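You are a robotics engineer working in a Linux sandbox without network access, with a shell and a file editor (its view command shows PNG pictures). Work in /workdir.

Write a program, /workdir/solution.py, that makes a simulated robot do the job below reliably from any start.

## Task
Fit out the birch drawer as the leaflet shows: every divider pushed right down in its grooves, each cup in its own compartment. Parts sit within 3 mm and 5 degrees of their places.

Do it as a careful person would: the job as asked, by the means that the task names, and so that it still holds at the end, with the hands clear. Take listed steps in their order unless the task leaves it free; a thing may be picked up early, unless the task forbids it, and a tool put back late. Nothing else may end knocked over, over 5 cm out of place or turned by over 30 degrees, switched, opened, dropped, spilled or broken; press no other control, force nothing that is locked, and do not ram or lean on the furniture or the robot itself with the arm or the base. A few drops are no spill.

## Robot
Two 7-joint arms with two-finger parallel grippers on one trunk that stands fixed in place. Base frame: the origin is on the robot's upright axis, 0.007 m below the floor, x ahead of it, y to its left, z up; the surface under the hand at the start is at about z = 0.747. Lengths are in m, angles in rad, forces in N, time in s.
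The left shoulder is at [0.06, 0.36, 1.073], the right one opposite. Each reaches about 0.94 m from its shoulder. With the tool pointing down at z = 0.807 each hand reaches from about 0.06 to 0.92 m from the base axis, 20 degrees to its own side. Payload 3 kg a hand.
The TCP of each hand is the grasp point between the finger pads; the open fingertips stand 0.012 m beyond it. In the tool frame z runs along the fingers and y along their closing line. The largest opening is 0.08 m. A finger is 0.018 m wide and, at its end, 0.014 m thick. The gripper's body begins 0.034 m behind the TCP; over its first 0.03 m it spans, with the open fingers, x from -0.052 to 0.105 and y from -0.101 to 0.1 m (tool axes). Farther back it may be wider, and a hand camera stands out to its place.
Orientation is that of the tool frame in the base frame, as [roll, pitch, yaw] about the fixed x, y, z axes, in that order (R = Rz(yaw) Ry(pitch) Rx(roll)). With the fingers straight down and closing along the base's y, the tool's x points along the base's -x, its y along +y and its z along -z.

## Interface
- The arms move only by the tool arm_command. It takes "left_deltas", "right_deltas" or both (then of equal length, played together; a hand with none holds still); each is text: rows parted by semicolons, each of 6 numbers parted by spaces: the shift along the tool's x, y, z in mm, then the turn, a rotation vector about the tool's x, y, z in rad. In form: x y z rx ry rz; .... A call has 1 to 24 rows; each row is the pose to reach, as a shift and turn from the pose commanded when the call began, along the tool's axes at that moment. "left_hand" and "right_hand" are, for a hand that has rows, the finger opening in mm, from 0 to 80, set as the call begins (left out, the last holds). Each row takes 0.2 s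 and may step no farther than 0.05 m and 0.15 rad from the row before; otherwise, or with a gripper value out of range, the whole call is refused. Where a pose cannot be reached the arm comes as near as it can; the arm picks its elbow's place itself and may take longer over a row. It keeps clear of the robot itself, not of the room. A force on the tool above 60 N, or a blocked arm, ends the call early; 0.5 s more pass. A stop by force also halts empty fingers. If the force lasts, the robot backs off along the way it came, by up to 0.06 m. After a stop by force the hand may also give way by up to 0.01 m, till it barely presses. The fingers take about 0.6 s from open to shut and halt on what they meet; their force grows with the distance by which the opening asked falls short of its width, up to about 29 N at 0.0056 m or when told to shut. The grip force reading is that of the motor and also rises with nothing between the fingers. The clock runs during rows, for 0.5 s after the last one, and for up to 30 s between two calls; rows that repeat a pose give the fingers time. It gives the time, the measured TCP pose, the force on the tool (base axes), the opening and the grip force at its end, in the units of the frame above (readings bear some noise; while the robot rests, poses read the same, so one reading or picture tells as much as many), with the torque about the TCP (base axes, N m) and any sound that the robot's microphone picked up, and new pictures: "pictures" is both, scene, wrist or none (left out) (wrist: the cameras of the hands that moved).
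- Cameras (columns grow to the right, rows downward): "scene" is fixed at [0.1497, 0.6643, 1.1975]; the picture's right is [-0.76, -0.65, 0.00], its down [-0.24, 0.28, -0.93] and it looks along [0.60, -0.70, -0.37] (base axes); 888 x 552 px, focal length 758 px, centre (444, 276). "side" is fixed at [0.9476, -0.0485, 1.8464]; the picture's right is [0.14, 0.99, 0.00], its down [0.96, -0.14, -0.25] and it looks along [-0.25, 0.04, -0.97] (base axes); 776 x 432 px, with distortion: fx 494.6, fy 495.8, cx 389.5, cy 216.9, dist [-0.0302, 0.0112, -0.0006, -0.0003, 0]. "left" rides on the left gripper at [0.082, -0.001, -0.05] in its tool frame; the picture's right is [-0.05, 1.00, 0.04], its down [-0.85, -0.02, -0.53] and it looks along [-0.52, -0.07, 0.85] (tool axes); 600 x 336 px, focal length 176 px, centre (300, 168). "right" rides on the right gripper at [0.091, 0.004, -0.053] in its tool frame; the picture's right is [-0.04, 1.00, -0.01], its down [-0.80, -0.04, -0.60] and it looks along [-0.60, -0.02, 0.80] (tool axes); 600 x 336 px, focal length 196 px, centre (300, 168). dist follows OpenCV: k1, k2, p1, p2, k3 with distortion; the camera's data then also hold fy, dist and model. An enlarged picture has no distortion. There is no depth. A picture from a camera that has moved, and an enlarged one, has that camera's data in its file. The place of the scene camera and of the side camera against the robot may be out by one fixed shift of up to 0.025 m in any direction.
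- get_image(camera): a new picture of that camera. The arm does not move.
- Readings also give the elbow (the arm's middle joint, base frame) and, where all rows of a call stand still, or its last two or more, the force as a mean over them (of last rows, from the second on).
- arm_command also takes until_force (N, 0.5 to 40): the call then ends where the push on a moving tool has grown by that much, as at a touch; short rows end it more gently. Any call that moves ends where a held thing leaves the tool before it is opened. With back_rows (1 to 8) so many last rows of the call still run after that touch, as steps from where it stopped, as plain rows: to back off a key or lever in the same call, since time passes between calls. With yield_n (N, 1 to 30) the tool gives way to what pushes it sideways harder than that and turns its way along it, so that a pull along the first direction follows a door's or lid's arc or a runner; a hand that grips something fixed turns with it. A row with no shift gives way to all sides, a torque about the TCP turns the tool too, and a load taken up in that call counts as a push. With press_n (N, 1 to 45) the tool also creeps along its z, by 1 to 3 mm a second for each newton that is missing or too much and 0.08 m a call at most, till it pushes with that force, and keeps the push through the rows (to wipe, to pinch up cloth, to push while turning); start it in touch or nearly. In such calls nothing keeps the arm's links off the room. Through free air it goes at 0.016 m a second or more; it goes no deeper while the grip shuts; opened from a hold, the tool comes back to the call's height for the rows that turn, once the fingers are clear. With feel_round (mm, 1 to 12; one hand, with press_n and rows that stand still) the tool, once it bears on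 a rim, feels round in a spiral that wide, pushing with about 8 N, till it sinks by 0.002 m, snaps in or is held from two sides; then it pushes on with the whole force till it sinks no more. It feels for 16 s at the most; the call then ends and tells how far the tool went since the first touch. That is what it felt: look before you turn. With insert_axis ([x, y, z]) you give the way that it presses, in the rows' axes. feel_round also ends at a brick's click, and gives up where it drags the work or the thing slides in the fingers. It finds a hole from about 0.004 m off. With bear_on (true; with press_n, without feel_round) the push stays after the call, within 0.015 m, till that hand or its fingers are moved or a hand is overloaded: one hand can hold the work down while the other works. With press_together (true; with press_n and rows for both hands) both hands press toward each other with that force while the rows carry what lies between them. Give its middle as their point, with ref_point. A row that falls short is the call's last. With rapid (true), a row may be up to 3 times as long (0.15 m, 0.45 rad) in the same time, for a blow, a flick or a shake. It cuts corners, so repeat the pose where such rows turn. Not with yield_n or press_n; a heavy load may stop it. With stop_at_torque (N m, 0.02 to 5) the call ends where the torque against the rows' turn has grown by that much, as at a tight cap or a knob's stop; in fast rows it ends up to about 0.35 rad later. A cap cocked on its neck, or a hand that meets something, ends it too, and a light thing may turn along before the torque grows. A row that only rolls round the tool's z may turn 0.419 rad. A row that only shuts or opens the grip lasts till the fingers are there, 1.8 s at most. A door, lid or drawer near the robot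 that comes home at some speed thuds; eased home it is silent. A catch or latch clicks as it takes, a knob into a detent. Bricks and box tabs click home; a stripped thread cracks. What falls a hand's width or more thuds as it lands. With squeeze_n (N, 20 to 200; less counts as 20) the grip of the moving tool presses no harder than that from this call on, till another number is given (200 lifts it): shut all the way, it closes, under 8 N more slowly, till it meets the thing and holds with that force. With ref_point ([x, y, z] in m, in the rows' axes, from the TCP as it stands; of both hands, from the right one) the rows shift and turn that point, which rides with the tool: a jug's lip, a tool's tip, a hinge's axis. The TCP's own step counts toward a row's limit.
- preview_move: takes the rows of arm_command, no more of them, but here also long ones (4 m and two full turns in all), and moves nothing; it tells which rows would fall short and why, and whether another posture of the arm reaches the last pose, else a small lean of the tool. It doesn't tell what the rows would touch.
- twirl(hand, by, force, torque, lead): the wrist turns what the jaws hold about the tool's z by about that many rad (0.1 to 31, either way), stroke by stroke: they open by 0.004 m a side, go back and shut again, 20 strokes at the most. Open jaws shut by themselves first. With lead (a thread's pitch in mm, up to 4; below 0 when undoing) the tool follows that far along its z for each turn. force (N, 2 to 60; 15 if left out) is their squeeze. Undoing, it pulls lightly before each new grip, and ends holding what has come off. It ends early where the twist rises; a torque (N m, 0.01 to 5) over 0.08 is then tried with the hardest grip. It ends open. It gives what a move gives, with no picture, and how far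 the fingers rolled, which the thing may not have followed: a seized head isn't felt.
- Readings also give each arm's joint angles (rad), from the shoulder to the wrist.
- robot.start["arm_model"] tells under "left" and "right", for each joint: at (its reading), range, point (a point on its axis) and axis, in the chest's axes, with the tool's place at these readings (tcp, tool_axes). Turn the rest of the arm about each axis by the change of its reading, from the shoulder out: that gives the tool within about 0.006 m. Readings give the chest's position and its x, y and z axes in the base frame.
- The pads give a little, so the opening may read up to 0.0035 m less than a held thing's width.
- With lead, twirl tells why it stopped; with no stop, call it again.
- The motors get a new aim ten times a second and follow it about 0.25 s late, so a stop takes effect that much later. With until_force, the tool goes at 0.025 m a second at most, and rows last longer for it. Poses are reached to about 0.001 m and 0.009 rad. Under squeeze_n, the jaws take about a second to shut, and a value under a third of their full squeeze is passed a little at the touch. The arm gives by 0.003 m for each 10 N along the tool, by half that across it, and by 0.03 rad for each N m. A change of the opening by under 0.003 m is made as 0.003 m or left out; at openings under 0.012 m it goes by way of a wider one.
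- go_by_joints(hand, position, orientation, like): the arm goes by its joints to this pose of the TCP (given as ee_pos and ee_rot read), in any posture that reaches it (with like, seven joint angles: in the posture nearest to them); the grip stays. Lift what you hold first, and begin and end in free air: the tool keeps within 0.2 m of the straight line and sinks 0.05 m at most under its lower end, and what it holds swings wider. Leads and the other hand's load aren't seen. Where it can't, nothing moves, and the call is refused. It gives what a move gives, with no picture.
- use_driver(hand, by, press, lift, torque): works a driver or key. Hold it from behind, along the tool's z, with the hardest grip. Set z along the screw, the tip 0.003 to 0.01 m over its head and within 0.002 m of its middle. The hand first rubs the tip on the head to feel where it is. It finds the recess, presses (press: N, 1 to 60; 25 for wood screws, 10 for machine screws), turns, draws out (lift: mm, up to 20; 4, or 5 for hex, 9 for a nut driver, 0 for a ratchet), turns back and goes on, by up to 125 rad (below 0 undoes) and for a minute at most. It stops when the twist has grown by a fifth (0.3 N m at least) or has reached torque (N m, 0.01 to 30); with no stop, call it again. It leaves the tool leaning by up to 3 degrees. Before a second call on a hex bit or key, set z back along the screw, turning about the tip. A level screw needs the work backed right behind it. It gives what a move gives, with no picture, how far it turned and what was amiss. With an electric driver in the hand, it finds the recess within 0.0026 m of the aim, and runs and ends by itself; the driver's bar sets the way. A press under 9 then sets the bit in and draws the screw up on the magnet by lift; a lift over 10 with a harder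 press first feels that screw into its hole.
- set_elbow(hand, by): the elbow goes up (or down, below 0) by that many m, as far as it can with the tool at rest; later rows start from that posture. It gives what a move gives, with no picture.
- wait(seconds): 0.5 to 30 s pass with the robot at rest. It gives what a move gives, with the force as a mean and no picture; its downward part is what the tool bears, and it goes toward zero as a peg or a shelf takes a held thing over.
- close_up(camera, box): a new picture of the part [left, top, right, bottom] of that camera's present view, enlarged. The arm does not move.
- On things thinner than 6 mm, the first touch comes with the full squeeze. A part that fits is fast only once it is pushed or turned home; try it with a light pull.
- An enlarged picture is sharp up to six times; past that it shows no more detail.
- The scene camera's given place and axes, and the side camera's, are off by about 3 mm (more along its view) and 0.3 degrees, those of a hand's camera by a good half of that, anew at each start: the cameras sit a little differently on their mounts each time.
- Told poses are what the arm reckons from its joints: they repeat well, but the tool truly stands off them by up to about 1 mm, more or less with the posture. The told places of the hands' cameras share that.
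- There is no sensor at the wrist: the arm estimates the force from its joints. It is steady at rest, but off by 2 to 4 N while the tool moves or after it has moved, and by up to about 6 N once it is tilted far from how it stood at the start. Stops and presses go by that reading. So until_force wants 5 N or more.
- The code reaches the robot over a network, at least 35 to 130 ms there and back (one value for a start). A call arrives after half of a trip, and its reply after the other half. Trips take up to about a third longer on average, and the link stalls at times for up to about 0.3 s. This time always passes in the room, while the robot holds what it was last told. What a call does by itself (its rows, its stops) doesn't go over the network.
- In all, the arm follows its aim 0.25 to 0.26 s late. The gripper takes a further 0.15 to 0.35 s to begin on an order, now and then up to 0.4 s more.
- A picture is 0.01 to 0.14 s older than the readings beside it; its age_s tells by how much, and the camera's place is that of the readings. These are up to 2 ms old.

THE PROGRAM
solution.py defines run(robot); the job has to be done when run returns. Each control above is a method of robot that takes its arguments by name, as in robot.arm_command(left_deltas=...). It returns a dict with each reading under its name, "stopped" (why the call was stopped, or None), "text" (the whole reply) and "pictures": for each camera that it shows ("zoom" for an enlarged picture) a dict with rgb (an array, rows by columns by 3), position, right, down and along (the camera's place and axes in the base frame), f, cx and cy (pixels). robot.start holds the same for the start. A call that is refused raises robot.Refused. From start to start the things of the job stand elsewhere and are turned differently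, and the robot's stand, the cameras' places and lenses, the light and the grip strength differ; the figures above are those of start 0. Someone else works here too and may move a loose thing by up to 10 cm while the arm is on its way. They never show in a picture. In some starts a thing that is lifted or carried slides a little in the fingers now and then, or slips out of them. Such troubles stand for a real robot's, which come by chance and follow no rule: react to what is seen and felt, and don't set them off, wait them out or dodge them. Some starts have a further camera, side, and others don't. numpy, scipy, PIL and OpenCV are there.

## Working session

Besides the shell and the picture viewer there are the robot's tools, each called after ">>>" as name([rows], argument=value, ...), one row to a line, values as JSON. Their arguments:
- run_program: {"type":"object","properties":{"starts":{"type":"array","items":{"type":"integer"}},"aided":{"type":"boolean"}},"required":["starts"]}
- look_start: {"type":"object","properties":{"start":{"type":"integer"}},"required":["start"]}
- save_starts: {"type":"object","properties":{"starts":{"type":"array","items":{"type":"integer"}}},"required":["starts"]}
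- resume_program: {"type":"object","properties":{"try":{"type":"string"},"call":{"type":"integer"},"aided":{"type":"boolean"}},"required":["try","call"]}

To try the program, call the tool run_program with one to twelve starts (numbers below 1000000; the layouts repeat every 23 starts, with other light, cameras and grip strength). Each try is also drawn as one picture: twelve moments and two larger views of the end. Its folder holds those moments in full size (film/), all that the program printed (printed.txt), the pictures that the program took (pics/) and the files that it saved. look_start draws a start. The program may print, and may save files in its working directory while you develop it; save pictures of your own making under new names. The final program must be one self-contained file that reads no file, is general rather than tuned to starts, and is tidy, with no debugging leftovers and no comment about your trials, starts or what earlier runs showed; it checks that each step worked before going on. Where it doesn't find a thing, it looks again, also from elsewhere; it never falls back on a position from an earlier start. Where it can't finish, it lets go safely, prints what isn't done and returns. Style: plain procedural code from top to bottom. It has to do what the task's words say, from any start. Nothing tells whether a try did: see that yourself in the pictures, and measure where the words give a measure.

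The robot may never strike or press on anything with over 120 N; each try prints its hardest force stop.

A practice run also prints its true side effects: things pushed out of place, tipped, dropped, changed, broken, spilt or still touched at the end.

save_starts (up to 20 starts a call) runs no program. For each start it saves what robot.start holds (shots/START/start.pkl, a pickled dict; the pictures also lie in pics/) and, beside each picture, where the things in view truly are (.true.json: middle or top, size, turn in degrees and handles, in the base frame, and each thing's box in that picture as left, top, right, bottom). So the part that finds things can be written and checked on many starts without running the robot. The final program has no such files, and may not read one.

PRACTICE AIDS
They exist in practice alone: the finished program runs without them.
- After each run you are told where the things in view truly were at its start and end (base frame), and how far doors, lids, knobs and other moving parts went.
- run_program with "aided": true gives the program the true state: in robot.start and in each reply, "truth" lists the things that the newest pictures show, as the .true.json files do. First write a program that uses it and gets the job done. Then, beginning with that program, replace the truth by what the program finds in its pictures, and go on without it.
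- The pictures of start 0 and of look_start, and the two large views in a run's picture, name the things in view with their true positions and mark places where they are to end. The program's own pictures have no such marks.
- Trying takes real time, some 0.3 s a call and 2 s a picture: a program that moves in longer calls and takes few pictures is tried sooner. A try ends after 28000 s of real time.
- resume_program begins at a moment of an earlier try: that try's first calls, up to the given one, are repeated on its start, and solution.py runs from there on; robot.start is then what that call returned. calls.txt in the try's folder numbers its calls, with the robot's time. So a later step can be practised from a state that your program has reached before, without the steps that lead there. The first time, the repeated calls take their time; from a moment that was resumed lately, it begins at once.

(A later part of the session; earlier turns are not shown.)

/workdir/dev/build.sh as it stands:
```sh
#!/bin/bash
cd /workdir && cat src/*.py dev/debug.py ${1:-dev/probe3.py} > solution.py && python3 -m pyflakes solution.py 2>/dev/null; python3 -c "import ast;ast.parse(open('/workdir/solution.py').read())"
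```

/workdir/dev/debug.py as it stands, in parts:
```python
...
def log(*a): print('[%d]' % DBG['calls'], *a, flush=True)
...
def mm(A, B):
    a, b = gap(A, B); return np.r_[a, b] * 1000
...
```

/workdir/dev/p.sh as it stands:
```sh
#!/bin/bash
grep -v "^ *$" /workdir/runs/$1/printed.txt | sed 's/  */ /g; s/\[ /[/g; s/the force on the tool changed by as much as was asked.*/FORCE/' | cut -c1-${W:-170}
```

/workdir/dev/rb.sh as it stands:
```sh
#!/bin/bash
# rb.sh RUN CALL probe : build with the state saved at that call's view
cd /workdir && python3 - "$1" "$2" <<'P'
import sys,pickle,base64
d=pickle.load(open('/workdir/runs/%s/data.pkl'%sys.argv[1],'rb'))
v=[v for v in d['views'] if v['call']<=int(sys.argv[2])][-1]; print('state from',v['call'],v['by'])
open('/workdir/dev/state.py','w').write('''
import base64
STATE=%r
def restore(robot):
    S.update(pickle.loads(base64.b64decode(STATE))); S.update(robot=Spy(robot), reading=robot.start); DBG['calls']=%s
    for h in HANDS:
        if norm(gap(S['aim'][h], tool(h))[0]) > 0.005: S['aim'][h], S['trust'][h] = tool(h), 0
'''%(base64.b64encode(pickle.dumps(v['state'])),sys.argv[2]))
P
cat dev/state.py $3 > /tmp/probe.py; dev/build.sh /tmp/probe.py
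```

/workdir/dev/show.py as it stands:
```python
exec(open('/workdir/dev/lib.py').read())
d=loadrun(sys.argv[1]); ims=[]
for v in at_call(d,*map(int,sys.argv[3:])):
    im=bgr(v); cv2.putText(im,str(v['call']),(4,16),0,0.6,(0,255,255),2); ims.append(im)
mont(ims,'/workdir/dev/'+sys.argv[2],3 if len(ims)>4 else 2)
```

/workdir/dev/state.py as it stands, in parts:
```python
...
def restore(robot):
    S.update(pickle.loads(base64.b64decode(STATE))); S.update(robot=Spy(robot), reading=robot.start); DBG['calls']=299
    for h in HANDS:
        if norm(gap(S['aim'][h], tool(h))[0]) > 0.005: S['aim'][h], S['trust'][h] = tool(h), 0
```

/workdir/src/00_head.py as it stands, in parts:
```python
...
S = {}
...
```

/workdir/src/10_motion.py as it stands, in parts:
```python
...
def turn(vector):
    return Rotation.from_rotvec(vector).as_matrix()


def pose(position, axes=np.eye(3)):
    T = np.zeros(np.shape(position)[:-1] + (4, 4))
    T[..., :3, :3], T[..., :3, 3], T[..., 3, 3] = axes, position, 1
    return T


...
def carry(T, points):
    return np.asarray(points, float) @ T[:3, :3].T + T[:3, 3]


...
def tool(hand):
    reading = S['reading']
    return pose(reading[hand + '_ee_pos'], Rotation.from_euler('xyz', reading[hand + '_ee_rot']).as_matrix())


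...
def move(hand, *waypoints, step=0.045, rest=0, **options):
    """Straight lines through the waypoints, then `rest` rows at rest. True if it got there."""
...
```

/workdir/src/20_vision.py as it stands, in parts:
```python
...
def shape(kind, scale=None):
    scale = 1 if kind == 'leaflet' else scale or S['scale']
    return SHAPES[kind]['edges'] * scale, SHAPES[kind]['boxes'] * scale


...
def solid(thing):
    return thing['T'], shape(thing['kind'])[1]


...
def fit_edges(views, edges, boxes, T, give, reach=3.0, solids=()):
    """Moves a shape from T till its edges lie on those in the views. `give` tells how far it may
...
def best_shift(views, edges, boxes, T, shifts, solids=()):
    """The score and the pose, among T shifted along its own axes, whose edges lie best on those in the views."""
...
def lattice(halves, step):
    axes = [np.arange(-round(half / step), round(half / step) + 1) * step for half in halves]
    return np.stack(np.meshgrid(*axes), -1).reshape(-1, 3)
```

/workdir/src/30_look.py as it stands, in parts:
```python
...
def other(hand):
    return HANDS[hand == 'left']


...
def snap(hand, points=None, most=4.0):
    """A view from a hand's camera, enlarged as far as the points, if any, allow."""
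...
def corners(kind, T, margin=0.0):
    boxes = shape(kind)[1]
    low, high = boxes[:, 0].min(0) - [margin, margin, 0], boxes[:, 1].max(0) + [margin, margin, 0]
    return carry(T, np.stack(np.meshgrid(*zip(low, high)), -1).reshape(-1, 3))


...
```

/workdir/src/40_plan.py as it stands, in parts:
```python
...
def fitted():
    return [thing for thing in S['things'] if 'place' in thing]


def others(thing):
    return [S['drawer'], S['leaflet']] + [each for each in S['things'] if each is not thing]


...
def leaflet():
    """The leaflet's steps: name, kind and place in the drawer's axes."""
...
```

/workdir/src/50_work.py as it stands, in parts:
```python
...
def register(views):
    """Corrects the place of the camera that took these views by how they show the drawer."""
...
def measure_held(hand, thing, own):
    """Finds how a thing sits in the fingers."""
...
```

```bash
cd /workdir && ls runs | tail -1; dev/p.sh $(ls runs | tail -1)
```

```text
024_start75
[301] --- in at [0.41 -0.48 0.1 ] F [-2.92 2.67 9.38]
[307] --- in at [-0.01 1.18 -5.6 ] F [0.45 2.68 0.8 ]
[309] (3.5, 0, -5) at [1.3 0.93 -5.19] F [-5.16 4.5 0.66]
[310] (3.5, 0, -10) at [1.3 1. -9.19] F [-5.41 3.91 3.36]
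[311] (0, 0, -10) at [0.32 0.92 -9.8 ] F [1.02 2.05 -0.39]
[312] (0, 0, -15) at [0.31 0.89 -14. ] F [0.98 5.05 1.4 ]
[313] (-3.5, 0, -15) at [-2.38 1.01 -15.12] F [1.87 2.8 -0.49]
[314] (0, 0, -20) at [0.49 1.14 -19.6 ] F [-0.95 2.66 0.59]
[316] --- in at [-0.31 0.95 -5.5 ] F [-0.03 1.4 1.1 ]
[318] (-3.5, 0, -5) at [-2.47 0.58 -5.22] F [2.99 1.53 0.42]
[319] (-3.5, 0, -10) at [-2.35 0.88 -8.82] F [2.08 1.79 3.01]
[320] (0, 0, -10) at [-0.49 0.83 -10. ] F [-1.28 2.28 1.59]
[321] (0, 0, -15) at [-0.45 0.86 -14.7 ] F [-0.39 2.23 1.7 ]
[322] (3.5, 0, -15) at [1.46 0.72 -14.49] F [-5.22 3.5 1.66]
[323] (0, 0, -20) at [0.07 0.73 -19.9 ] F [-1.12 1.57 1.09]
[325] --- in at [-0.03 0.64 -4.9 ] F [-0.58 0.43 0.2 ]
[327] (3.5, 3, -5) at [1.57 1.23 -4.69] F [-3.28 -3.02 -0.22]
[328] (3.5, 3, -10) at [1.6 1.33 -8.29] F [-3.69 -1.19 2.38]
[329] (0, 0, -10) at [0.78 0.77 -10.1 ] F [0.65 2.57 0. ]
[330] (0, 0, -15) at [0.5 0.68 -14.7 ] F [-0.78 3.95 1.09]
[331] (-3.5, 0, -15) at [-2.49 0.78 -14.62] F [2.46 2.66 0.02]
[332] (0, 0, -20) at [-0.24 0.72 -19.4 ] F [-0.36 2.62 1.3 ]
[334] --- in at [-0.3 0.72 -5.2 ] F [-0.72 1.24 -0.91]
[336] (-3.5, -3, -5) at [-1.09 0.35 -5.41] F [2.08 4.89 -0.49]
[337] (-3.5, -3, -10) at [-2.09 0.07 -8.51] F [0.46 6.59 2.7 ]
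[338] (0, 0, -10) at [-0.13 0.14 -9.6 ] F [-1.06 0.66 -0.21]
[339] (0, 0, -15) at [0.02 0.33 -15.1 ] F [-1.09 0.16 -0.11]
[340] (3.5, 0, -15) at [1.5 0.21 -14.79] F [-5.98 2.44 1.56]
[341] (0, 0, -20) at [-0.16 0.24 -19.7 ] F [-0.76 0.74 -0.41]
[343] --- in at [-0.15 0.34 -5.4 ] F [0.21 0.29 0.7 ]
[345] (3.5, -3, -5) at [2.14 -1.25 -4.58] F [-5.41 7.22 1.56]
[346] (3.5, -3, -10) at [2.74 -1.79 -8.58] F [-4.86 4.68 3.26]
[347] (0, 0, -10) at [-0.02 -1.05 -9.5 ] F [0.82 -1.55 -0.39]
[348] (0, 0, -15) at [0.15 -0.89 -13.5 ] F [-0.41 -1.68 1.7 ]
[349] (-3.5, 0, -15) at [-1.37 -0.7 -14.01] F [2.24 -2.83 0.82]
[350] (0, 0, -20) at [-0.66 -0.95 -19.2 ] F [-2.05 -2.39 0.99]
```

```bash
cd /workdir && cat > dev/probe6.py <<'E'

def run(robot):
    restore(robot)
    thing = [t for t in S['things'] if 'held' in t][0]; hand = thing['hand']
    base0 = base = tool(hand) @ thing['held']; R = base[:3, :3]; D = S['drawer']['T'][:3, :3]; s = S['scale']
    def P(x, y, z, r=(0, 0, 0)): return base @ pose(np.array([x, y, z]) / 1000, turn(r)) @ inv(thing['held'])
    def tell(tag): log(tag, 'at', mm(base, tool(hand) @ thing['held'])[:3], 'F', np.array(S['reading'][hand + '_force']) @ R)
    def hosts():
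        thing['T'] = tool(hand) @ thing['held']
        v = snap(other(hand), corners('short', base0, 0.03), 5); register([v]); o = []
        H = sorted([t for t in fitted() if t['kind'] != 'short'], key=lambda t: (t['kind'] != 'rail', -t['place'][1, 3]))
        for i in (1, 2):
            t = H[i]; N = S['drawer']['T'] @ leaflet()[i][2]; so = [solid(e) for e in others(t)]
            T = best_shift([v], *shape(t['kind']), N, lattice([0.002, 0.002, 0], 0.0002), so)[1]
            T, _, sh = fit_edges([v], *shape(t['kind']), T, [0.001, 0.001, 0, 0.02, 0, 0.01, 0], solids=so)
            p = carry(inv(N) @ T, [[0.04, 0, 0.045], [0.04, 0, 0]]) * 1000
            o.append('x%4.1f top%4.1f bot%4.1f' % (p[0, 0] - 40, p[0, 1], p[1, 1]))
        log('HOSTS', o)
    def enter():
        move(hand, P(0, 0, 25), step=0.004, rest=2); hosts()
        move(hand, P(0, 0, 4.5), *[P(0, y * 1.5, z) for y, z in zip([0] + [1, 1, -1, -1] * 3 + [0], np.linspace(3, -1, 14))], P(0, 0, -5), rest=1, touching=True)
        tell('--- in')
    def out():
        move(hand, P(0, 0, 3), rest=1, touching=True); tell('up')
        move(hand, P(0, 0, 25), step=0.004, rest=2)
    for a in (3, -3, 6, -6):
        enter()
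        move(hand, P(0, 0, 0), P(a, 0, 0), P(0, 0, 0), P(0, 0, -5), step=0.002, rest=1, touching=True); tell('pushed %d' % a)
        out()
    enter()
    for k in (1, 1):
        z = mm(base, tool(hand) @ thing['held'])[2] - 5
        move(hand, *[P(6 * k * w, 0, z) for w in [0.7, 1, 0.7, 0, -0.7, -1, -0.7, 0] * 2], rest=1, touching=True); tell('wiggled')
    out(); enter(); out()
    # push both hosts inward with the board held lengthwise in the neighbouring columns
    for sgn in (1, -1):
        r = (0, 0, -np.pi / 2)
        move(hand, P(sgn * 62, -30, 25, r), P(sgn * 62, -30, -8, r), rest=1)
        move(hand, P(sgn * 46.5, -30, -8, r), P(sgn * 62, -30, -8, r), step=0.002, touching=True)
        move(hand, P(sgn * 62, -30, 25, r))
    move(hand, P(0, 0, 25))
    enter(); out()
    print(' ' * 2500)
E
dev/rb.sh 019_start75 299 dev/probe6.py
```

```text
state from 299 side_views
```

>>> resume_program(try="019_start75", call=299)

```text
start 75: the program ran to its end; ended at 712 s after 48 calls; force stops 0; side effects: org stop4 is still touched; picture: runs/025_start75/film.png
truly, at the start (base frame, m): birch drawer middle [0.617, 0.023, 0.775], turned -87.0 degrees; long drawer rail middle [0.84, -0.038, 0.773], turned 100.0 degrees; grooved divider middle [0.718, 0.416, 0.773], turned 138.0 degrees; grooved divider middle [0.698, 0.373, 0.773], turned 139.0 degrees; grooved divider middle [0.657, 0.349, 0.773], turned 138.0 degrees; grooved divider middle [0.627, 0.315, 0.773], turned 138.0 degrees; short divider middle [0.532, -0.289, 0.773], turned -93.0 degrees; short divider middle [0.574, -0.291, 0.773], turned -93.0 degrees; short divider middle [0.616, -0.293, 0.773], turned -93.0 degrees; short divider middle [0.658, -0.295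, 0.773], turned -93.0 degrees; short divider middle [0.7, -0.297, 0.773], turned -93.0 degrees; short divider middle [0.743, -0.299, 0.773], turned -93.0 degrees; short divider middle [0.785, -0.301, 0.773], turned -93.0 degrees; white organizer cup middle [0.752, -0.402, 0.775], turned -91.0 degrees; blue organizer cup middle [0.622, -0.419, 0.775], turned 13.0 degrees; red organizer cup middle [0.912, -0.404, 0.775], turned -82.0 degrees
truly, at the end (base frame, m): birch drawer middle [0.619, 0.022, 0.775], turned -87.0 degrees; long drawer rail middle [0.666, 0.024, 0.773], turned 93.0 degrees; grooved divider middle [0.588, -0.098, 0.773], turned -177.0 degrees; grooved divider middle [0.583, -0.02, 0.773], turned -177.0 degrees; grooved divider middle [0.579, 0.059, 0.773], turned -177.0 degrees; grooved divider middle [0.574, 0.137, 0.773], turned -177.0 degrees; short divider middle [0.699, 0.144, 0.773], turned -176.0 degrees; short divider middle [0.704, 0.066, 0.773], turned -176.0 degrees; short divider middle [0.708, -0.012, 0.773], turned -176.0 degrees; short divider middle [0.571, 0.176, 0.773], turned -86.0 degrees; short divider middle [0.617, 0.101, 0.846], turned -87.0 degrees; short divider middle [0.742, -0.299, 0.773], turned -93.0 degrees; short divider middle [0.785, -0.301, 0.773], turned -93.0 degrees; white organizer cup middle [0.752, -0.402, 0.775], turned -91.0 degrees; blue organizer cup middle [0.622, -0.419, 0.775], turned 13.0 degrees; red organizer cup middle [0.912, -0.404, 0.775], turned -82.0 degrees
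```

```bash
cd /workdir && ls runs | tail -1; dev/p.sh $(ls runs | tail -1) | grep -v register
```

```text
025_start75
[301] HOSTS ['x 1.3 top-0.4 bot-0.9', 'x 1.5 top-0.3 bot-1.3']
[302] --- in at [0.25 -0.31 0. ] F [-1.36 1.68 8.29]
[303] pushed 3 at [0.56 -0.23 0. ] F [-1.69 1. 6.89]
[304] up at [-0.44 -0.14 -0.2 ] F [-0.31 -1.09 -7.3 ]
[307] HOSTS ['x 1.2 top-0.8 bot-1.2', 'x 1.4 top-0.5 bot-1.3']
[308] --- in at [0.11 -0.56 -0.4 ] F [-0.45 1.93 8.6 ]
[309] pushed -3 at [-0.23 -0.47 -0.3 ] F [-1.16 3.37 7.59]
[310] up at [-0.64 -0.01 -0.2 ] F [0.27 0.38 -6.5 ]
[313] HOSTS ['x 1.0 top-0.9 bot-1.6', 'x 1.4 top-0.6 bot-1.5']
[314] --- in at [0.5 -0.61 -0.3 ] F [-0.54 1.93 7.6 ]
[315] pushed 6 at [0.58 -0.51 -0.6 ] F [-1.23 2.07 7.09]
[316] up at [0.04 0.09 -0.6 ] F [2.23 -1.93 -5.68]
[319] HOSTS ['x 2.1 top-2.0 bot-1.4', 'x 1.6 top-1.6 bot-2.4']
[320] --- in at [-0.14 -0. -5.2 ] F [0.11 0.29 1.1 ]
[321] pushed -6 at [0.07 0.18 -4.9 ] F [0.17 -0.31 1.3 ]
[322] up at [0.32 0.17 2.7 ] F [-0.41 -0.28 -0.8 ]
[325] HOSTS ['x 2.2 top-1.6 bot-1.8', 'x 1.6 top-1.2 bot-2.2']
[326] --- in at [-0.24 -0.1 -5.5 ] F [0.22 0.49 0.9 ]
[327] wiggled at [-0.08 -0.3 -10.6 ] F [-0.66 0.54 -1.5 ]
[328] wiggled at [-0.13 -0. -15.5 ] F [-1.18 0.27 -0.61]
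[329] up at [-0.46 0.02 3.2 ] F [-0.17 0.41 -0.6 ]
[332] HOSTS ['x 1.1 top-0.8 bot-1.4', 'x 1.4 top-0.6 bot-1.4']
[333] --- in at [-0.31 -0.19 -4.8 ] F [-0.6 0.13 0.9 ]
[334] up at [-0.26 -0.09 2.9 ] F [-1.19 -0.03 -1.51]
[344] HOSTS ['x 1.2 top-0.5 bot-1.1', 'x 1.4 top-0.4 bot-1.2']
[345] --- in at [0.13 -0.3 -3.5 ] F [-1.46 -0.62 3.09]
[346] up at [0.18 0.29 3.4 ] F [-0.18 0.21 -1. ]
```

```bash
cd /workdir && cat > dev/probe6.py <<'E'

def run(robot):
    restore(robot)
    thing = [t for t in S['things'] if 'held' in t][0]; hand = thing['hand']
    base0 = base = tool(hand) @ thing['held']; R = base[:3, :3]; held = thing['held']
    def P(x, y, z, r=(0, 0, 0)): return base @ pose(np.array([x, y, z]) / 1000, turn(r)) @ inv(held)
    def at(): return mm(base, tool(hand) @ held)[:3], np.array(S['reading'][hand + '_force']) @ R
    def enter(x, r, sway=1.5):
        move(hand, P(0, 0, 15), step=0.004, rest=2)
        move(hand, P(x, 0, 5.5, r), *[P(x, y * sway, z, r) for y, z in zip([0] + [1, 1, -1, -1] * 3 + [0], np.linspace(3, -1, 14))], P(x, 0, -4, r), rest=1, touching=True)
        a = at()
        move(hand, P(x, 0, 3, r), rest=1, touching=True); b = at()
        log(x, r, sway, 'in', *a, 'up %.1f %.1f' % (b[0][2], b[1][2]))
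    def meas():
        move(hand, P(0, 0, 15), step=0.004, rest=2); measure_held(hand, thing, []); log('HELD', mm(held, thing['held']))
    meas()
    enter(0, (0, 0, 0), 0)
    for x in (-1.5, -0.75, 0, 0.75, 1.5): enter(x, (0, 0, 0))
    meas()
    for p in (-0.03, 0.03): enter(0, (0, p, 0))
    for p in (-0.03, 0.03): enter(0, (p, 0, 0))
    enter(0, (0, 0, 0))
    move(hand, P(0, 0, -3), P(0, 0, 0), P(6, 0, 0), P(0, 0, 0), step=0.002, touching=True)
    meas()
    for x in (-1.5, -0.75, 0, 0.75, 1.5): enter(x, (0, 0, 0))
    print(' ' * 2500)
E
dev/rb.sh 019_start75 299 dev/probe6.py
```

```text
state from 299 side_views
```

>>> resume_program(try="019_start75", call=299)

```text
start 75: the program ran to its end; ended at 726 s after 55 calls; force stops 0; side effects: org stop4 is still touched; picture: runs/026_start75/film.png
truly, at the start (base frame, m): birch drawer middle [0.617, 0.023, 0.775], turned -87.0 degrees; long drawer rail middle [0.84, -0.038, 0.773], turned 100.0 degrees; grooved divider middle [0.718, 0.416, 0.773], turned 138.0 degrees; grooved divider middle [0.698, 0.373, 0.773], turned 139.0 degrees; grooved divider middle [0.657, 0.349, 0.773], turned 138.0 degrees; grooved divider middle [0.627, 0.315, 0.773], turned 138.0 degrees; short divider middle [0.532, -0.289, 0.773], turned -93.0 degrees; short divider middle [0.574, -0.291, 0.773], turned -93.0 degrees; short divider middle [0.616, -0.293, 0.773], turned -93.0 degrees; short divider middle [0.658, -0.295, 0.773], turned -93.0 degrees; short divider middle [0.7, -0.297, 0.773], turned -93.0 degrees; short divider middle [0.743, -0.299, 0.773], turned -93.0 degrees; short divider middle [0.785, -0.301, 0.773], turned -93.0 degrees; white organizer cup middle [0.752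, -0.402, 0.775], turned -91.0 degrees; blue organizer cup middle [0.622, -0.419, 0.775], turned 13.0 degrees; red organizer cup middle [0.912, -0.404, 0.775], turned -82.0 degrees
truly, at the end (base frame, m): birch drawer middle [0.619, 0.022, 0.775], turned -87.0 degrees; long drawer rail middle [0.667, 0.025, 0.773], turned 93.0 degrees; grooved divider middle [0.588, -0.097, 0.773], turned -177.0 degrees; grooved divider middle [0.583, -0.019, 0.773], turned -177.0 degrees; grooved divider middle [0.579, 0.059, 0.773], turned -177.0 degrees; grooved divider middle [0.574, 0.137, 0.773], turned -177.0 degrees; short divider middle [0.699, 0.145, 0.773], turned -176.0 degrees; short divider middle [0.704, 0.066, 0.773], turned -177.0 degrees; short divider middle [0.708, -0.012, 0.773], turned -176.0 degrees; short divider middle [0.571, 0.176, 0.773], turned -86.0 degrees; short divider middle [0.617, 0.102, 0.819], turned -87.0 degrees; short divider middle [0.742, -0.299, 0.773], turned -93.0 degrees; short divider middle [0.785, -0.301, 0.773], turned -93.0 degrees; white organizer cup middle [0.752, -0.402, 0.775], turned -91.0 degrees; blue organizer cup middle [0.622, -0.419, 0.775], turned 13.0 degrees; red organizer cup middle [0.912, -0.404, 0.775], turned -82.0 degrees
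```

```bash
cd /workdir && ls runs | tail -1; dev/p.sh $(ls runs | tail -1) | grep -v -E "register|part"
```

```text
026_start75
[301] HELD [-0.52 -0. -0.07 -0. 0.61 0. ]
[304] 0 (0, 0, 0) 0 in [0.24 -0.51 -0.1 ] [-0.89 1.15 7.99] up -0.0 -6.0
[307] -1.5 (0, 0, 0) 1.5 in [-0.79 -0.51 -0.21] [-0.35 1.82 7.7 ] up -0.0 -6.1
[310] -0.75 (0, 0, 0) 1.5 in [-0.42 -0.35 0.1 ] [-0.99 1.06 7.49] up 0.6 -4.8
[313] 0 (0, 0, 0) 1.5 in [0.06 -0.67 0. ] [-1.5 2.69 7.29] up 0.5 -5.5
[316] 0.75 (0, 0, 0) 1.5 in [0.54 -0.63 -0.1 ] [-1.16 3.27 6.19] up 0.0 -7.7
[319] 1.5 (0, 0, 0) 1.5 in [1.55 -0.39 -0.09] [-1.08 1.26 7.59] up -0.3 -6.0
[321] HELD [-0.24 -0. -0.64 -0. 1.23 0. ]
[324] 0 (0, -0.03, 0) 1.5 in [0.45 -0.22 0.11] [0.39 0.58 6.4 ] up 0.4 -5.9
[327] 0 (0, 0.03, 0) 1.5 in [0.5 -0.52 -0.18] [-1.39 0.88 6.29] up 0.3 -6.1
[330] 0 (-0.03, 0, 0) 1.5 in [0.31 -0.63 -0.28] [-1.46 1.49 6.49] up -0.2 -7.0
[333] 0 (0.03, 0, 0) 1.5 in [0.01 -0.38 -3.78] [-0.3 1.82 0.8 ] up 2.3 -1.6
[336] 0 (0, 0, 0) 1.5 in [0.25 -0.2 -4. ] [-0.3 -0.08 -0.2 ] up 3.4 -0.7
[339] HELD [-0.71 -0. -0.15 -0. -0.98 0. ]
[342] -1.5 (0, 0, 0) 1.5 in [-1.82 -0.18 -4.11] [0.58 -0.33 0.8 ] up 3.0 -1.8
[345] -0.75 (0, 0, 0) 1.5 in [-1.08 -0.02 -4.21] [-0.9 -0.05 -0.01] up 3.0 -0.6
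[348] 0 (0, 0, 0) 1.5 in [-0.58 -0.11 -4.1 ] [0.35 -0.82 -0.1 ] up 3.5 -1.3
[351] 0.75 (0, 0, 0) 1.5 in [0.22 -0.05 -3.8 ] [0.42 0.48 0.7 ] up 3.0 -0.9
[354] 1.5 (0, 0, 0) 1.5 in [1.2 -0.03 -4.19] [-0.17 0.51 0.1 ] up 2.9 -0.6
```

```bash
cd /workdir && cat > dev/probe6.py <<'E'

def run(robot):
    restore(robot)
    thing = [t for t in S['things'] if 'held' in t][0]; hand = thing['hand']
    base = tool(hand) @ thing['held']; R = base[:3, :3]
    def P(x, y, z, r=(0, 0, 0)): return base @ pose(np.array([x, y, z]) / 1000, turn(r)) @ inv(thing['held'])
    def tell(tag): log(tag, 'at', mm(base, tool(hand) @ thing['held']), 'F', np.array(S['reading'][hand + '_force']) @ R, 'M', np.array(S['reading'][hand + '_torque']) @ R)
    move(hand, P(0, 0, -6), rest=1, touching=True); tell('in')
    for name, amp in (('yaw', [0, 0, 0, 0, 0.03]), ('roll', [0, 0, 0.03, 0, 0]), ('y', [0, 3, 0, 0, 0]), ('pitch', [0, 0, 0, 0.03, 0])):
        for w in (1, -1, 2, -2, 0):
            z = max(mm(base, tool(hand) @ thing['held'])[2] - 6, -40)
            a = np.array(amp) * w
            move(hand, P(a[0], a[1], z, a[2:]), rest=2, touching=True)
            tell('%s %d' % (name, w))
    print(' ' * 2500)
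E
dev/rb.sh 019_start75 299 dev/probe6.py
```

```text
state from 299 side_views
```

>>> resume_program(try="019_start75", call=299)

```text
start 75: the program ran to its end; ended at 633 s after 21 calls; force stops 0; side effects: org stop4 is still touched; picture: runs/027_start75/film.png
truly, at the start (base frame, m): birch drawer middle [0.617, 0.023, 0.775], turned -87.0 degrees; long drawer rail middle [0.84, -0.038, 0.773], turned 100.0 degrees; grooved divider middle [0.718, 0.416, 0.773], turned 138.0 degrees; grooved divider middle [0.698, 0.373, 0.773], turned 139.0 degrees; grooved divider middle [0.657, 0.349, 0.773], turned 138.0 degrees; grooved divider middle [0.627, 0.315, 0.773], turned 138.0 degrees; short divider middle [0.532, -0.289, 0.773], turned -93.0 degrees; short divider middle [0.574, -0.291, 0.773], turned -93.0 degrees; short divider middle [0.616, -0.293, 0.773], turned -93.0 degrees; short divider middle [0.658, -0.295, 0.773], turned -93.0 degrees; short divider middle [0.7, -0.297, 0.773], turned -93.0 degrees; short divider middle [0.743, -0.299, 0.773], turned -93.0 degrees; short divider middle [0.785, -0.301, 0.773], turned -93.0 degrees; white organizer cup middle [0.752, -0.402, 0.775], turned -91.0 degrees; blue organizer cup middle [0.622, -0.419, 0.775], turned 13.0 degrees; red organizer cup middle [0.912, -0.404, 0.775], turned -82.0 degrees
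truly, at the end (base frame, m): birch drawer middle [0.62, 0.023, 0.775], turned -87.0 degrees; long drawer rail middle [0.667, 0.026, 0.773], turned 93.0 degrees; grooved divider middle [0.589, -0.097, 0.773], turned -177.0 degrees; grooved divider middle [0.584, -0.018, 0.773], turned -177.0 degrees; grooved divider middle [0.58, 0.06, 0.773], turned -177.0 degrees; grooved divider middle [0.575, 0.138, 0.773], turned -177.0 degrees; short divider middle [0.7, 0.146, 0.773], turned -177.0 degrees; short divider middle [0.704, 0.067, 0.773], turned -177.0 degrees; short divider middle [0.709, -0.011, 0.773], turned -177.0 degrees; short divider middle [0.572, 0.177, 0.773], turned -86.0 degrees; short divider middle [0.618, 0.101, 0.811], turned -87.0 degrees; short divider middle [0.742, -0.299, 0.773], turned -93.0 degrees; short divider middle [0.785, -0.301, 0.773], turned -93.0 degrees; white organizer cup middle [0.752, -0.402, 0.775], turned -91.0 degrees; blue organizer cup middle [0.622, -0.419, 0.775], turned 13.0 degrees; red organizer cup middle [0.912, -0.404, 0.775], turned -82.0 degrees
```

```bash
cd /workdir && ls runs | tail -1; dev/p.sh $(ls runs | tail -1) | grep -v -E "register|part"; python3 -c "import mujoco" 2>&1 | tail -1
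```

```text
027_start75
[300] in at [0.14 -0.58 -0.1 -2.18 -2. -0.01] F [-1.09 1.47 10.19] M [0.03 0.17 -0.11]
[301] yaw 1 at [0.16 -0.35 -0.1 -4.27 -2.03 14.98] F [-1.66 1.9 9.59] M [-0.04 0.15 -0.43]
[302] yaw -1 at [0.23 -0.35 -0.8 -4.12 -3.99 -12.03] F [-2.25 0.33 9.08] M [0.02 0.03 0.46]
[303] yaw 2 at [0.35 -0.26 -0.9 -4.37 -4.07 39.97] F [-2.71 1.06 10.28] M [0.05 0.01 -0.52]
[304] yaw -2 at [0.43 -0.34 -1.1 -5.95 -0.91 -37.03] F [-2.37 0.24 11.38] M [-0.04 0.11 0.55]
[305] yaw 0 at [0.53 -0.41 -1.1 -5.18 -1. -1.03] F [-2.65 0.45 10.98] M [-0.06 -0.03 0.16]
[306] roll 1 at [0.61 -0.61 -1.28 28.99 0.06 2.14] F [-1.58 1.69 10.19] M [-0.08 0.12 -0.03]
[307] roll -1 at [0.81 -0.68 -1.18 -32.19 -2.06 1.82] F [-2.11 1.02 9.89] M [-0.01 -0.03 0.02]
[308] roll 2 at [0.58 -0.15 -1.53 58.98 0.15 3.28] F [-1.3 -0.73 8.29] M [-0.05 0.07 -0.07]
[309] roll -2 at [0.86 -0.55 -1.62 -65.19 -4.13 1.56] F [-2.43 -0.96 10.18] M [0.08 -0.06 -0.14]
[310] roll 0 at [0.79 -0.49 -1.79 -4.21 -0.01 2.98] F [-1.13 0.77 9.99] M [-0.1 0.27 -0.05]
[311] y 1 at [0.72 0.24 -1.89 -9.2 -2.02 2.95] F [-0.45 -3.38 8.5 ] M [-0.19 0.23 -0.02]
[312] y -1 at [0.85 -0.97 -1.59 4.98 0.01 3.02] F [-4.18 7.15 11.87] M [0. 0.02 -0.13]
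[313] y 2 at [0.31 1.62 -1.79 -16.21 -2.05 4.91] F [0.45 -8.94 6.61] M [-0.16 -0.03 -0.14]
[314] y -2 at [1.58 -2.21 -2.29 7.99 0.02 2.04] F [-2.51 9.96 10.98] M [0.16 0.08 -0.17]
[315] y 0 at [1.47 -1.14 -2.09 -7.21 -0.02 2.97] F [-0.5 -2.27 9.9 ] M [-0.09 -0.07 -0.09]
[316] pitch 1 at [1.18 -1.19 -2.48 -2.25 19. 3. ] F [-1.3 0.98 8.19] M [-0. -0.38 -0.13]
[317] pitch -1 at [1.77 -0.82 -3.58 -7.16 -19.02 2.91] F [3.4 -0.89 8.22] M [-0.18 0.48 -0.06]
[318] pitch 2 at [0.46 -1.4 -4.25 -2.29 45. 2.01] F [-4.68 1.57 9.47] M [-0.13 -0.43 0.04]
[319] pitch -2 at [2.31 -0.77 -4.94 -7.04 -51.02 4.81] F [3.29 -2.99 7.12] M [-0.09 0.5 -0.09]
[320] pitch 0 at [1.05 -1.15 -5.09 -6.17 -16.01 1.93] F [-1.07 -0.04 9.69] M [0.1 -0.42 0.06]
```

```bash
cd /workdir && grep -n "^\[366\]" runs/019_start92/printed.txt | cut -c1-420; sed -n 361,368p runs/019_start92/calls.txt; grep -h -E "preload|pressed" runs/019_start92/printed.txt | cut -c1-120 | tail -8; python3 dev/show.py 019_start92 a.png 360 368
```

```text
289:[366] REPLY stopped in row 3 (right hand): the force on the tool passed its limit at 236 N (the readings are from after the stop); the commanded pose is now the measured one stops so far: 1, the hardest at 236 N | stopped in row 3 (right hand): the force on the tool passed its limit at 236 N (the readings are from after the stop); the commanded pose is now the measured one
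290:[366]    pressed [ 0.29 -2.34  3.42 -1.59  2.    0.  ] [-1.2, 0.1, 5.3]
361 785.9 s arm_command
362 788.0 s arm_command
363 789.3 s arm_command
364 790.7 s arm_command
365 792.6 s arm_command
366 793.8 s arm_command
367 794.9 s arm_command
368 795.1 s close_up
[301]    preload 12.6 -0.9
[301]    pressed [-0.42 -0.75 -1.34  1.59 -0.   -0.17] [-4.6, -4.4, 12.6]
[322]    preload 12.0 -0.7
[322]    pressed [-0.75 -0.75 -1.16  0.59  0.    0.63] [-4.7, -2.5, 12.0]
[343]    preload 9.4 38.6
[344]    pressed [-0.32 -1.43  4.14  1.59 -0.   -1.08] [-2.6, -1.7, 3.5]
[365]    preload 10.9 39.1
[366]    pressed [ 0.29 -2.34  3.42 -1.59  2.    0.  ] [-1.2, 0.1, 5.3]
```

View /workdir/dev/a.png

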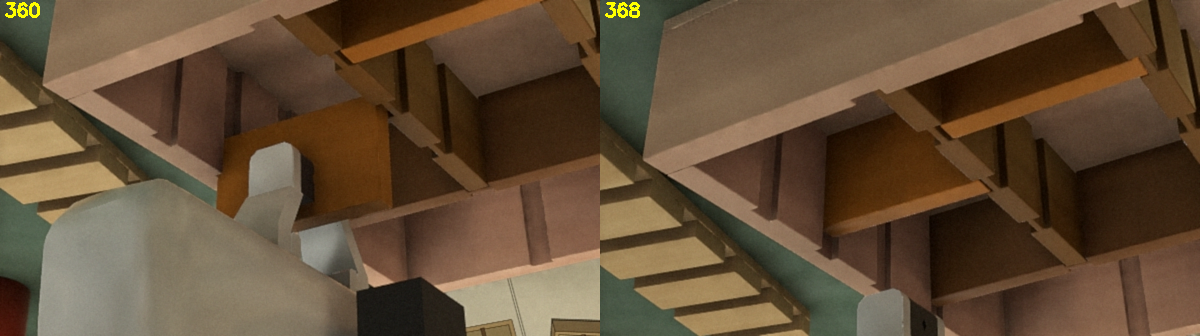

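```bash
cd /workdir && ls && wc -l src/*.py && cat src/00_head.py src/10_motion.py
```

```text
dev
old
pics
runs
shots
solution.py
src
start0
   45 src/00_head.py
  143 src/10_motion.py
  268 src/20_vision.py
  230 src/30_look.py
  124 src/40_plan.py
  365 src/50_work.py
   15 src/80_setup.py
 1190 total
import cv2
import numpy as np
from numpy.linalg import inv, norm
from scipy.spatial import ConvexHull
from scipy.spatial.transform import Rotation

UP = np.array([0.0, 0.0, 1.0])
HANDS = ('left', 'right')

# The arms.
WRIST_BACK, WRIST_OUT = 0.207, 0.088
STRETCH = 0.716
ROLL_MIDDLE, ROLL_SPAN = {'left': -0.785, 'right': 0.785}, 2.75

# About how high the work lies; the true height is measured.
TABLE = 0.747

# The kit at its nominal size; the real size is this times a measured scale.
DRAWER_DEPTH, DRAWER_WIDTH, DRAWER_HEIGHT, WALL, FLOOR = 0.264, 0.404, 0.061, 0.012, 0.006
THICK, HEIGHT = 0.010, 0.045
GROOVE_WIDTH, GROOVE_DEPTH = 0.0116, 0.0035
LENGTH = {'rail': 0.385, 'grooved': 0.167, 'short': 0.073}
COLUMN, ROW = 0.078, 0.040
RAIL_X, GROOVED_X, BACK_X = 0.047, -0.039, 0.086
RACK_FLOOR = 0.006
CUP_RADIUS, CUP_WALL, CUP_HEIGHT = 0.029, 0.0032, 0.062
LEAFLET_WIDTH, LEAFLET_HEIGHT, LEAFLET_FOOT, LEAFLET_LEAN = 0.42, 0.307, 0.005, np.pi / 6

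# Finger openings for taking a thing and for letting it go.
OPEN = {'rail': 0.02, 'grooved': 0.026, 'short': 0.024, 'cup': 0.022}
RELEASE = {'rail': 0.022, 'grooved': 0.022, 'short': 0.02, 'cup': 0.016}

COUNT = {'rail': 1, 'grooved': 4, 'short': 7, 'cup': 3}
CUPS = ('red cup', 'white cup', 'blue cup')

S = {}


class Setback(Exception):
    """A step went wrong and can be tried again after a fresh look."""


class Stuck(Exception):
    """The job cannot go on."""


# ---------------------------------------------------------------- poses

def turn(vector):
    return Rotation.from_rotvec(vector).as_matrix()


def pose(position, axes=np.eye(3)):
    T = np.zeros(np.shape(position)[:-1] + (4, 4))
    T[..., :3, :3], T[..., :3, 3], T[..., 3, 3] = axes, position, 1
    return T


def upright(x, y, z, yaw):
    return pose([x, y, z], turn(UP * yaw))


def carry(T, points):
    return np.asarray(points, float) @ T[:3, :3].T + T[:3, 3]


def shifted(T, shift):
    return pose(T[:3, 3] + shift, T[:3, :3])


def at_height(T, z):
    return shifted(T, UP * (z - T[2, 3]))


def yaw_of(T):
    return np.arctan2(T[1, 0], T[0, 0])


def wrap(angle, period=2 * np.pi):
    return (angle + period / 2) % period - period / 2


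def gap(A, B):
    """Shift and turn that lead from pose A to pose B, in A's axes."""
    D = inv(A) @ B
    return D[:3, 3], Rotation.from_matrix(D[:3, :3]).as_rotvec()


def between(A, B, share):
    shift, spin = gap(A, B)
    return A @ pose(shift * share, turn(spin * share))


def tool_axes(yaw, pitch=0.0, roll=0.0):
    """Fingers down, the camera facing along yaw; a positive pitch lifts the camera."""
    angles = np.stack(np.broadcast_arrays(yaw, roll, pitch), -1)
    return Rotation.from_euler('ZXY', angles).as_matrix() * [-1, 1, -1]


# ---------------------------------------------------------------- arms

def posture(hand, T):
    """For a tool pose, or a stack of them: the distance from shoulder to wrist, the last joint's roll, the wrist's height."""
    z = T[..., :3, 2]
    arm = T[..., :3, 3] - WRIST_BACK * z - S['shoulder'][hand]
    inward = (arm * z).sum(-1, keepdims=True) * z - arm
    inward /= norm(inward, axis=-1, keepdims=True)
    arm += WRIST_OUT * inward
    roll = np.arctan2((inward * T[..., :3, 1]).sum(-1), (inward * T[..., :3, 0]).sum(-1))
    return norm(arm, axis=-1), wrap(roll - ROLL_MIDDLE[hand]) + ROLL_MIDDLE[hand], arm[..., 2] + S['shoulder'][hand][2]


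def reaches(hand, T, stretch=STRETCH):
    distance, roll, height = posture(hand, T)
    return (0.26 < distance) & (distance < stretch) & (abs(roll - ROLL_MIDDLE[hand]) < ROLL_SPAN) & (height > S['table'] + 0.14)


def tool(hand):
    reading = S['reading']
    return pose(reading[hand + '_ee_pos'], Rotation.from_euler('xyz', reading[hand + '_ee_rot']).as_matrix())


def opening(hand):
    return S['reading'][hand + '_grip_width']


def load(hand):
    return S['reading'][hand + '_force'][2]


def send(hand, poses, width=None, touching=False, **options):
    """One call with a row for each pose. True if all rows ran."""
    aim = S['aim'][hand]
    rows = []
    for T in poses:
        shift, spin = gap(aim, T)
        rows.append(' '.join('%.5f' % v for v in np.r_[shift * 1000, spin]))
    if width is not None:
        options[hand + '_hand'] = float(np.clip(width * 1000, 0, 80))
    options[hand + '_deltas'] = '; '.join(rows)
    reading = S['reading'] = S['robot'].arm_command(**options)
    whole = reading['stopped'] is None and 'out of reach' not in reading['text']
    if not whole or 'press_n' in options:
        S['aim'][hand], S['trust'][hand] = tool(hand), 0
    elif touching:
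        S['aim'][hand] = poses[-1]
    else:
        # The commanded pose is not told: it is averaged from where the free arm comes to rest.
        astray = norm(gap(poses[-1], tool(hand))[0]) > 0.004
        S['trust'][hand] = 1 if astray else min(S['trust'][hand] + 1, 5)
        S['aim'][hand] = between(poses[-1], tool(hand), 1 / S['trust'][hand])
    return whole


def move(hand, *waypoints, step=0.045, rest=0, **options):
    """Straight lines through the waypoints, then `rest` rows at rest. True if it got there."""
    poses = [S['aim'][hand]]
    for T in waypoints:
        start = poses[-1]
        shift, spin = gap(start, T)
        count = max(1, int(np.ceil(max(norm(shift) / step, norm(spin) / 0.125))))
        poses += [between(start, T, (i + 1) / count) for i in range(count)]
    poses = poses[1:] + poses[-1:] * rest
    for first in range(0, len(poses), 24):
        if not send(hand, poses[first:first + 24], **options):
            return False
    return True


def travel(hand, goal, height, **options):
    """Up to the height, across with the wrist turning the way its joint allows, and down to the goal."""
    start = S['aim'][hand]
    ends = [at_height(T, max(T[2, 3], height)) for T in (start, goal)]
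    yaws, leans = [], []
    for T in ends:
        lean = Rotation.align_vectors([T[:3, 2]], [-UP])[0]
        yaw = yaw_of(pose(np.zeros(3), -lean.as_matrix().T @ T[:3, :3]))
        dx, dy, _ = T[:3, 3] - S['shoulder'][hand]
        unwound = np.arctan2(dy, dx) + posture(hand, T)[1]
        yaws.append(unwound + wrap(yaw - unwound))
        leans.append(lean.as_rotvec())
    sweep = np.hypot(yaws[1] - yaws[0], norm(leans[1] - leans[0]))
    count = max(1, int(np.ceil(max(norm(ends[1][:3, 3] - ends[0][:3, 3]) / 0.044, sweep / 0.115))))
    waypoints = ends[:1] if start[2, 3] < height - 0.002 else []
    for share in np.linspace(0, 1, count + 1)[1:]:
        position, yaw, lean = ((1 - share) * a + share * b for a, b in ([T[:3, 3] for T in ends], yaws, leans))
        waypoints.append(pose(position, turn(lean) @ tool_axes(yaw)))
    return move(hand, *waypoints, goal, **options)
```

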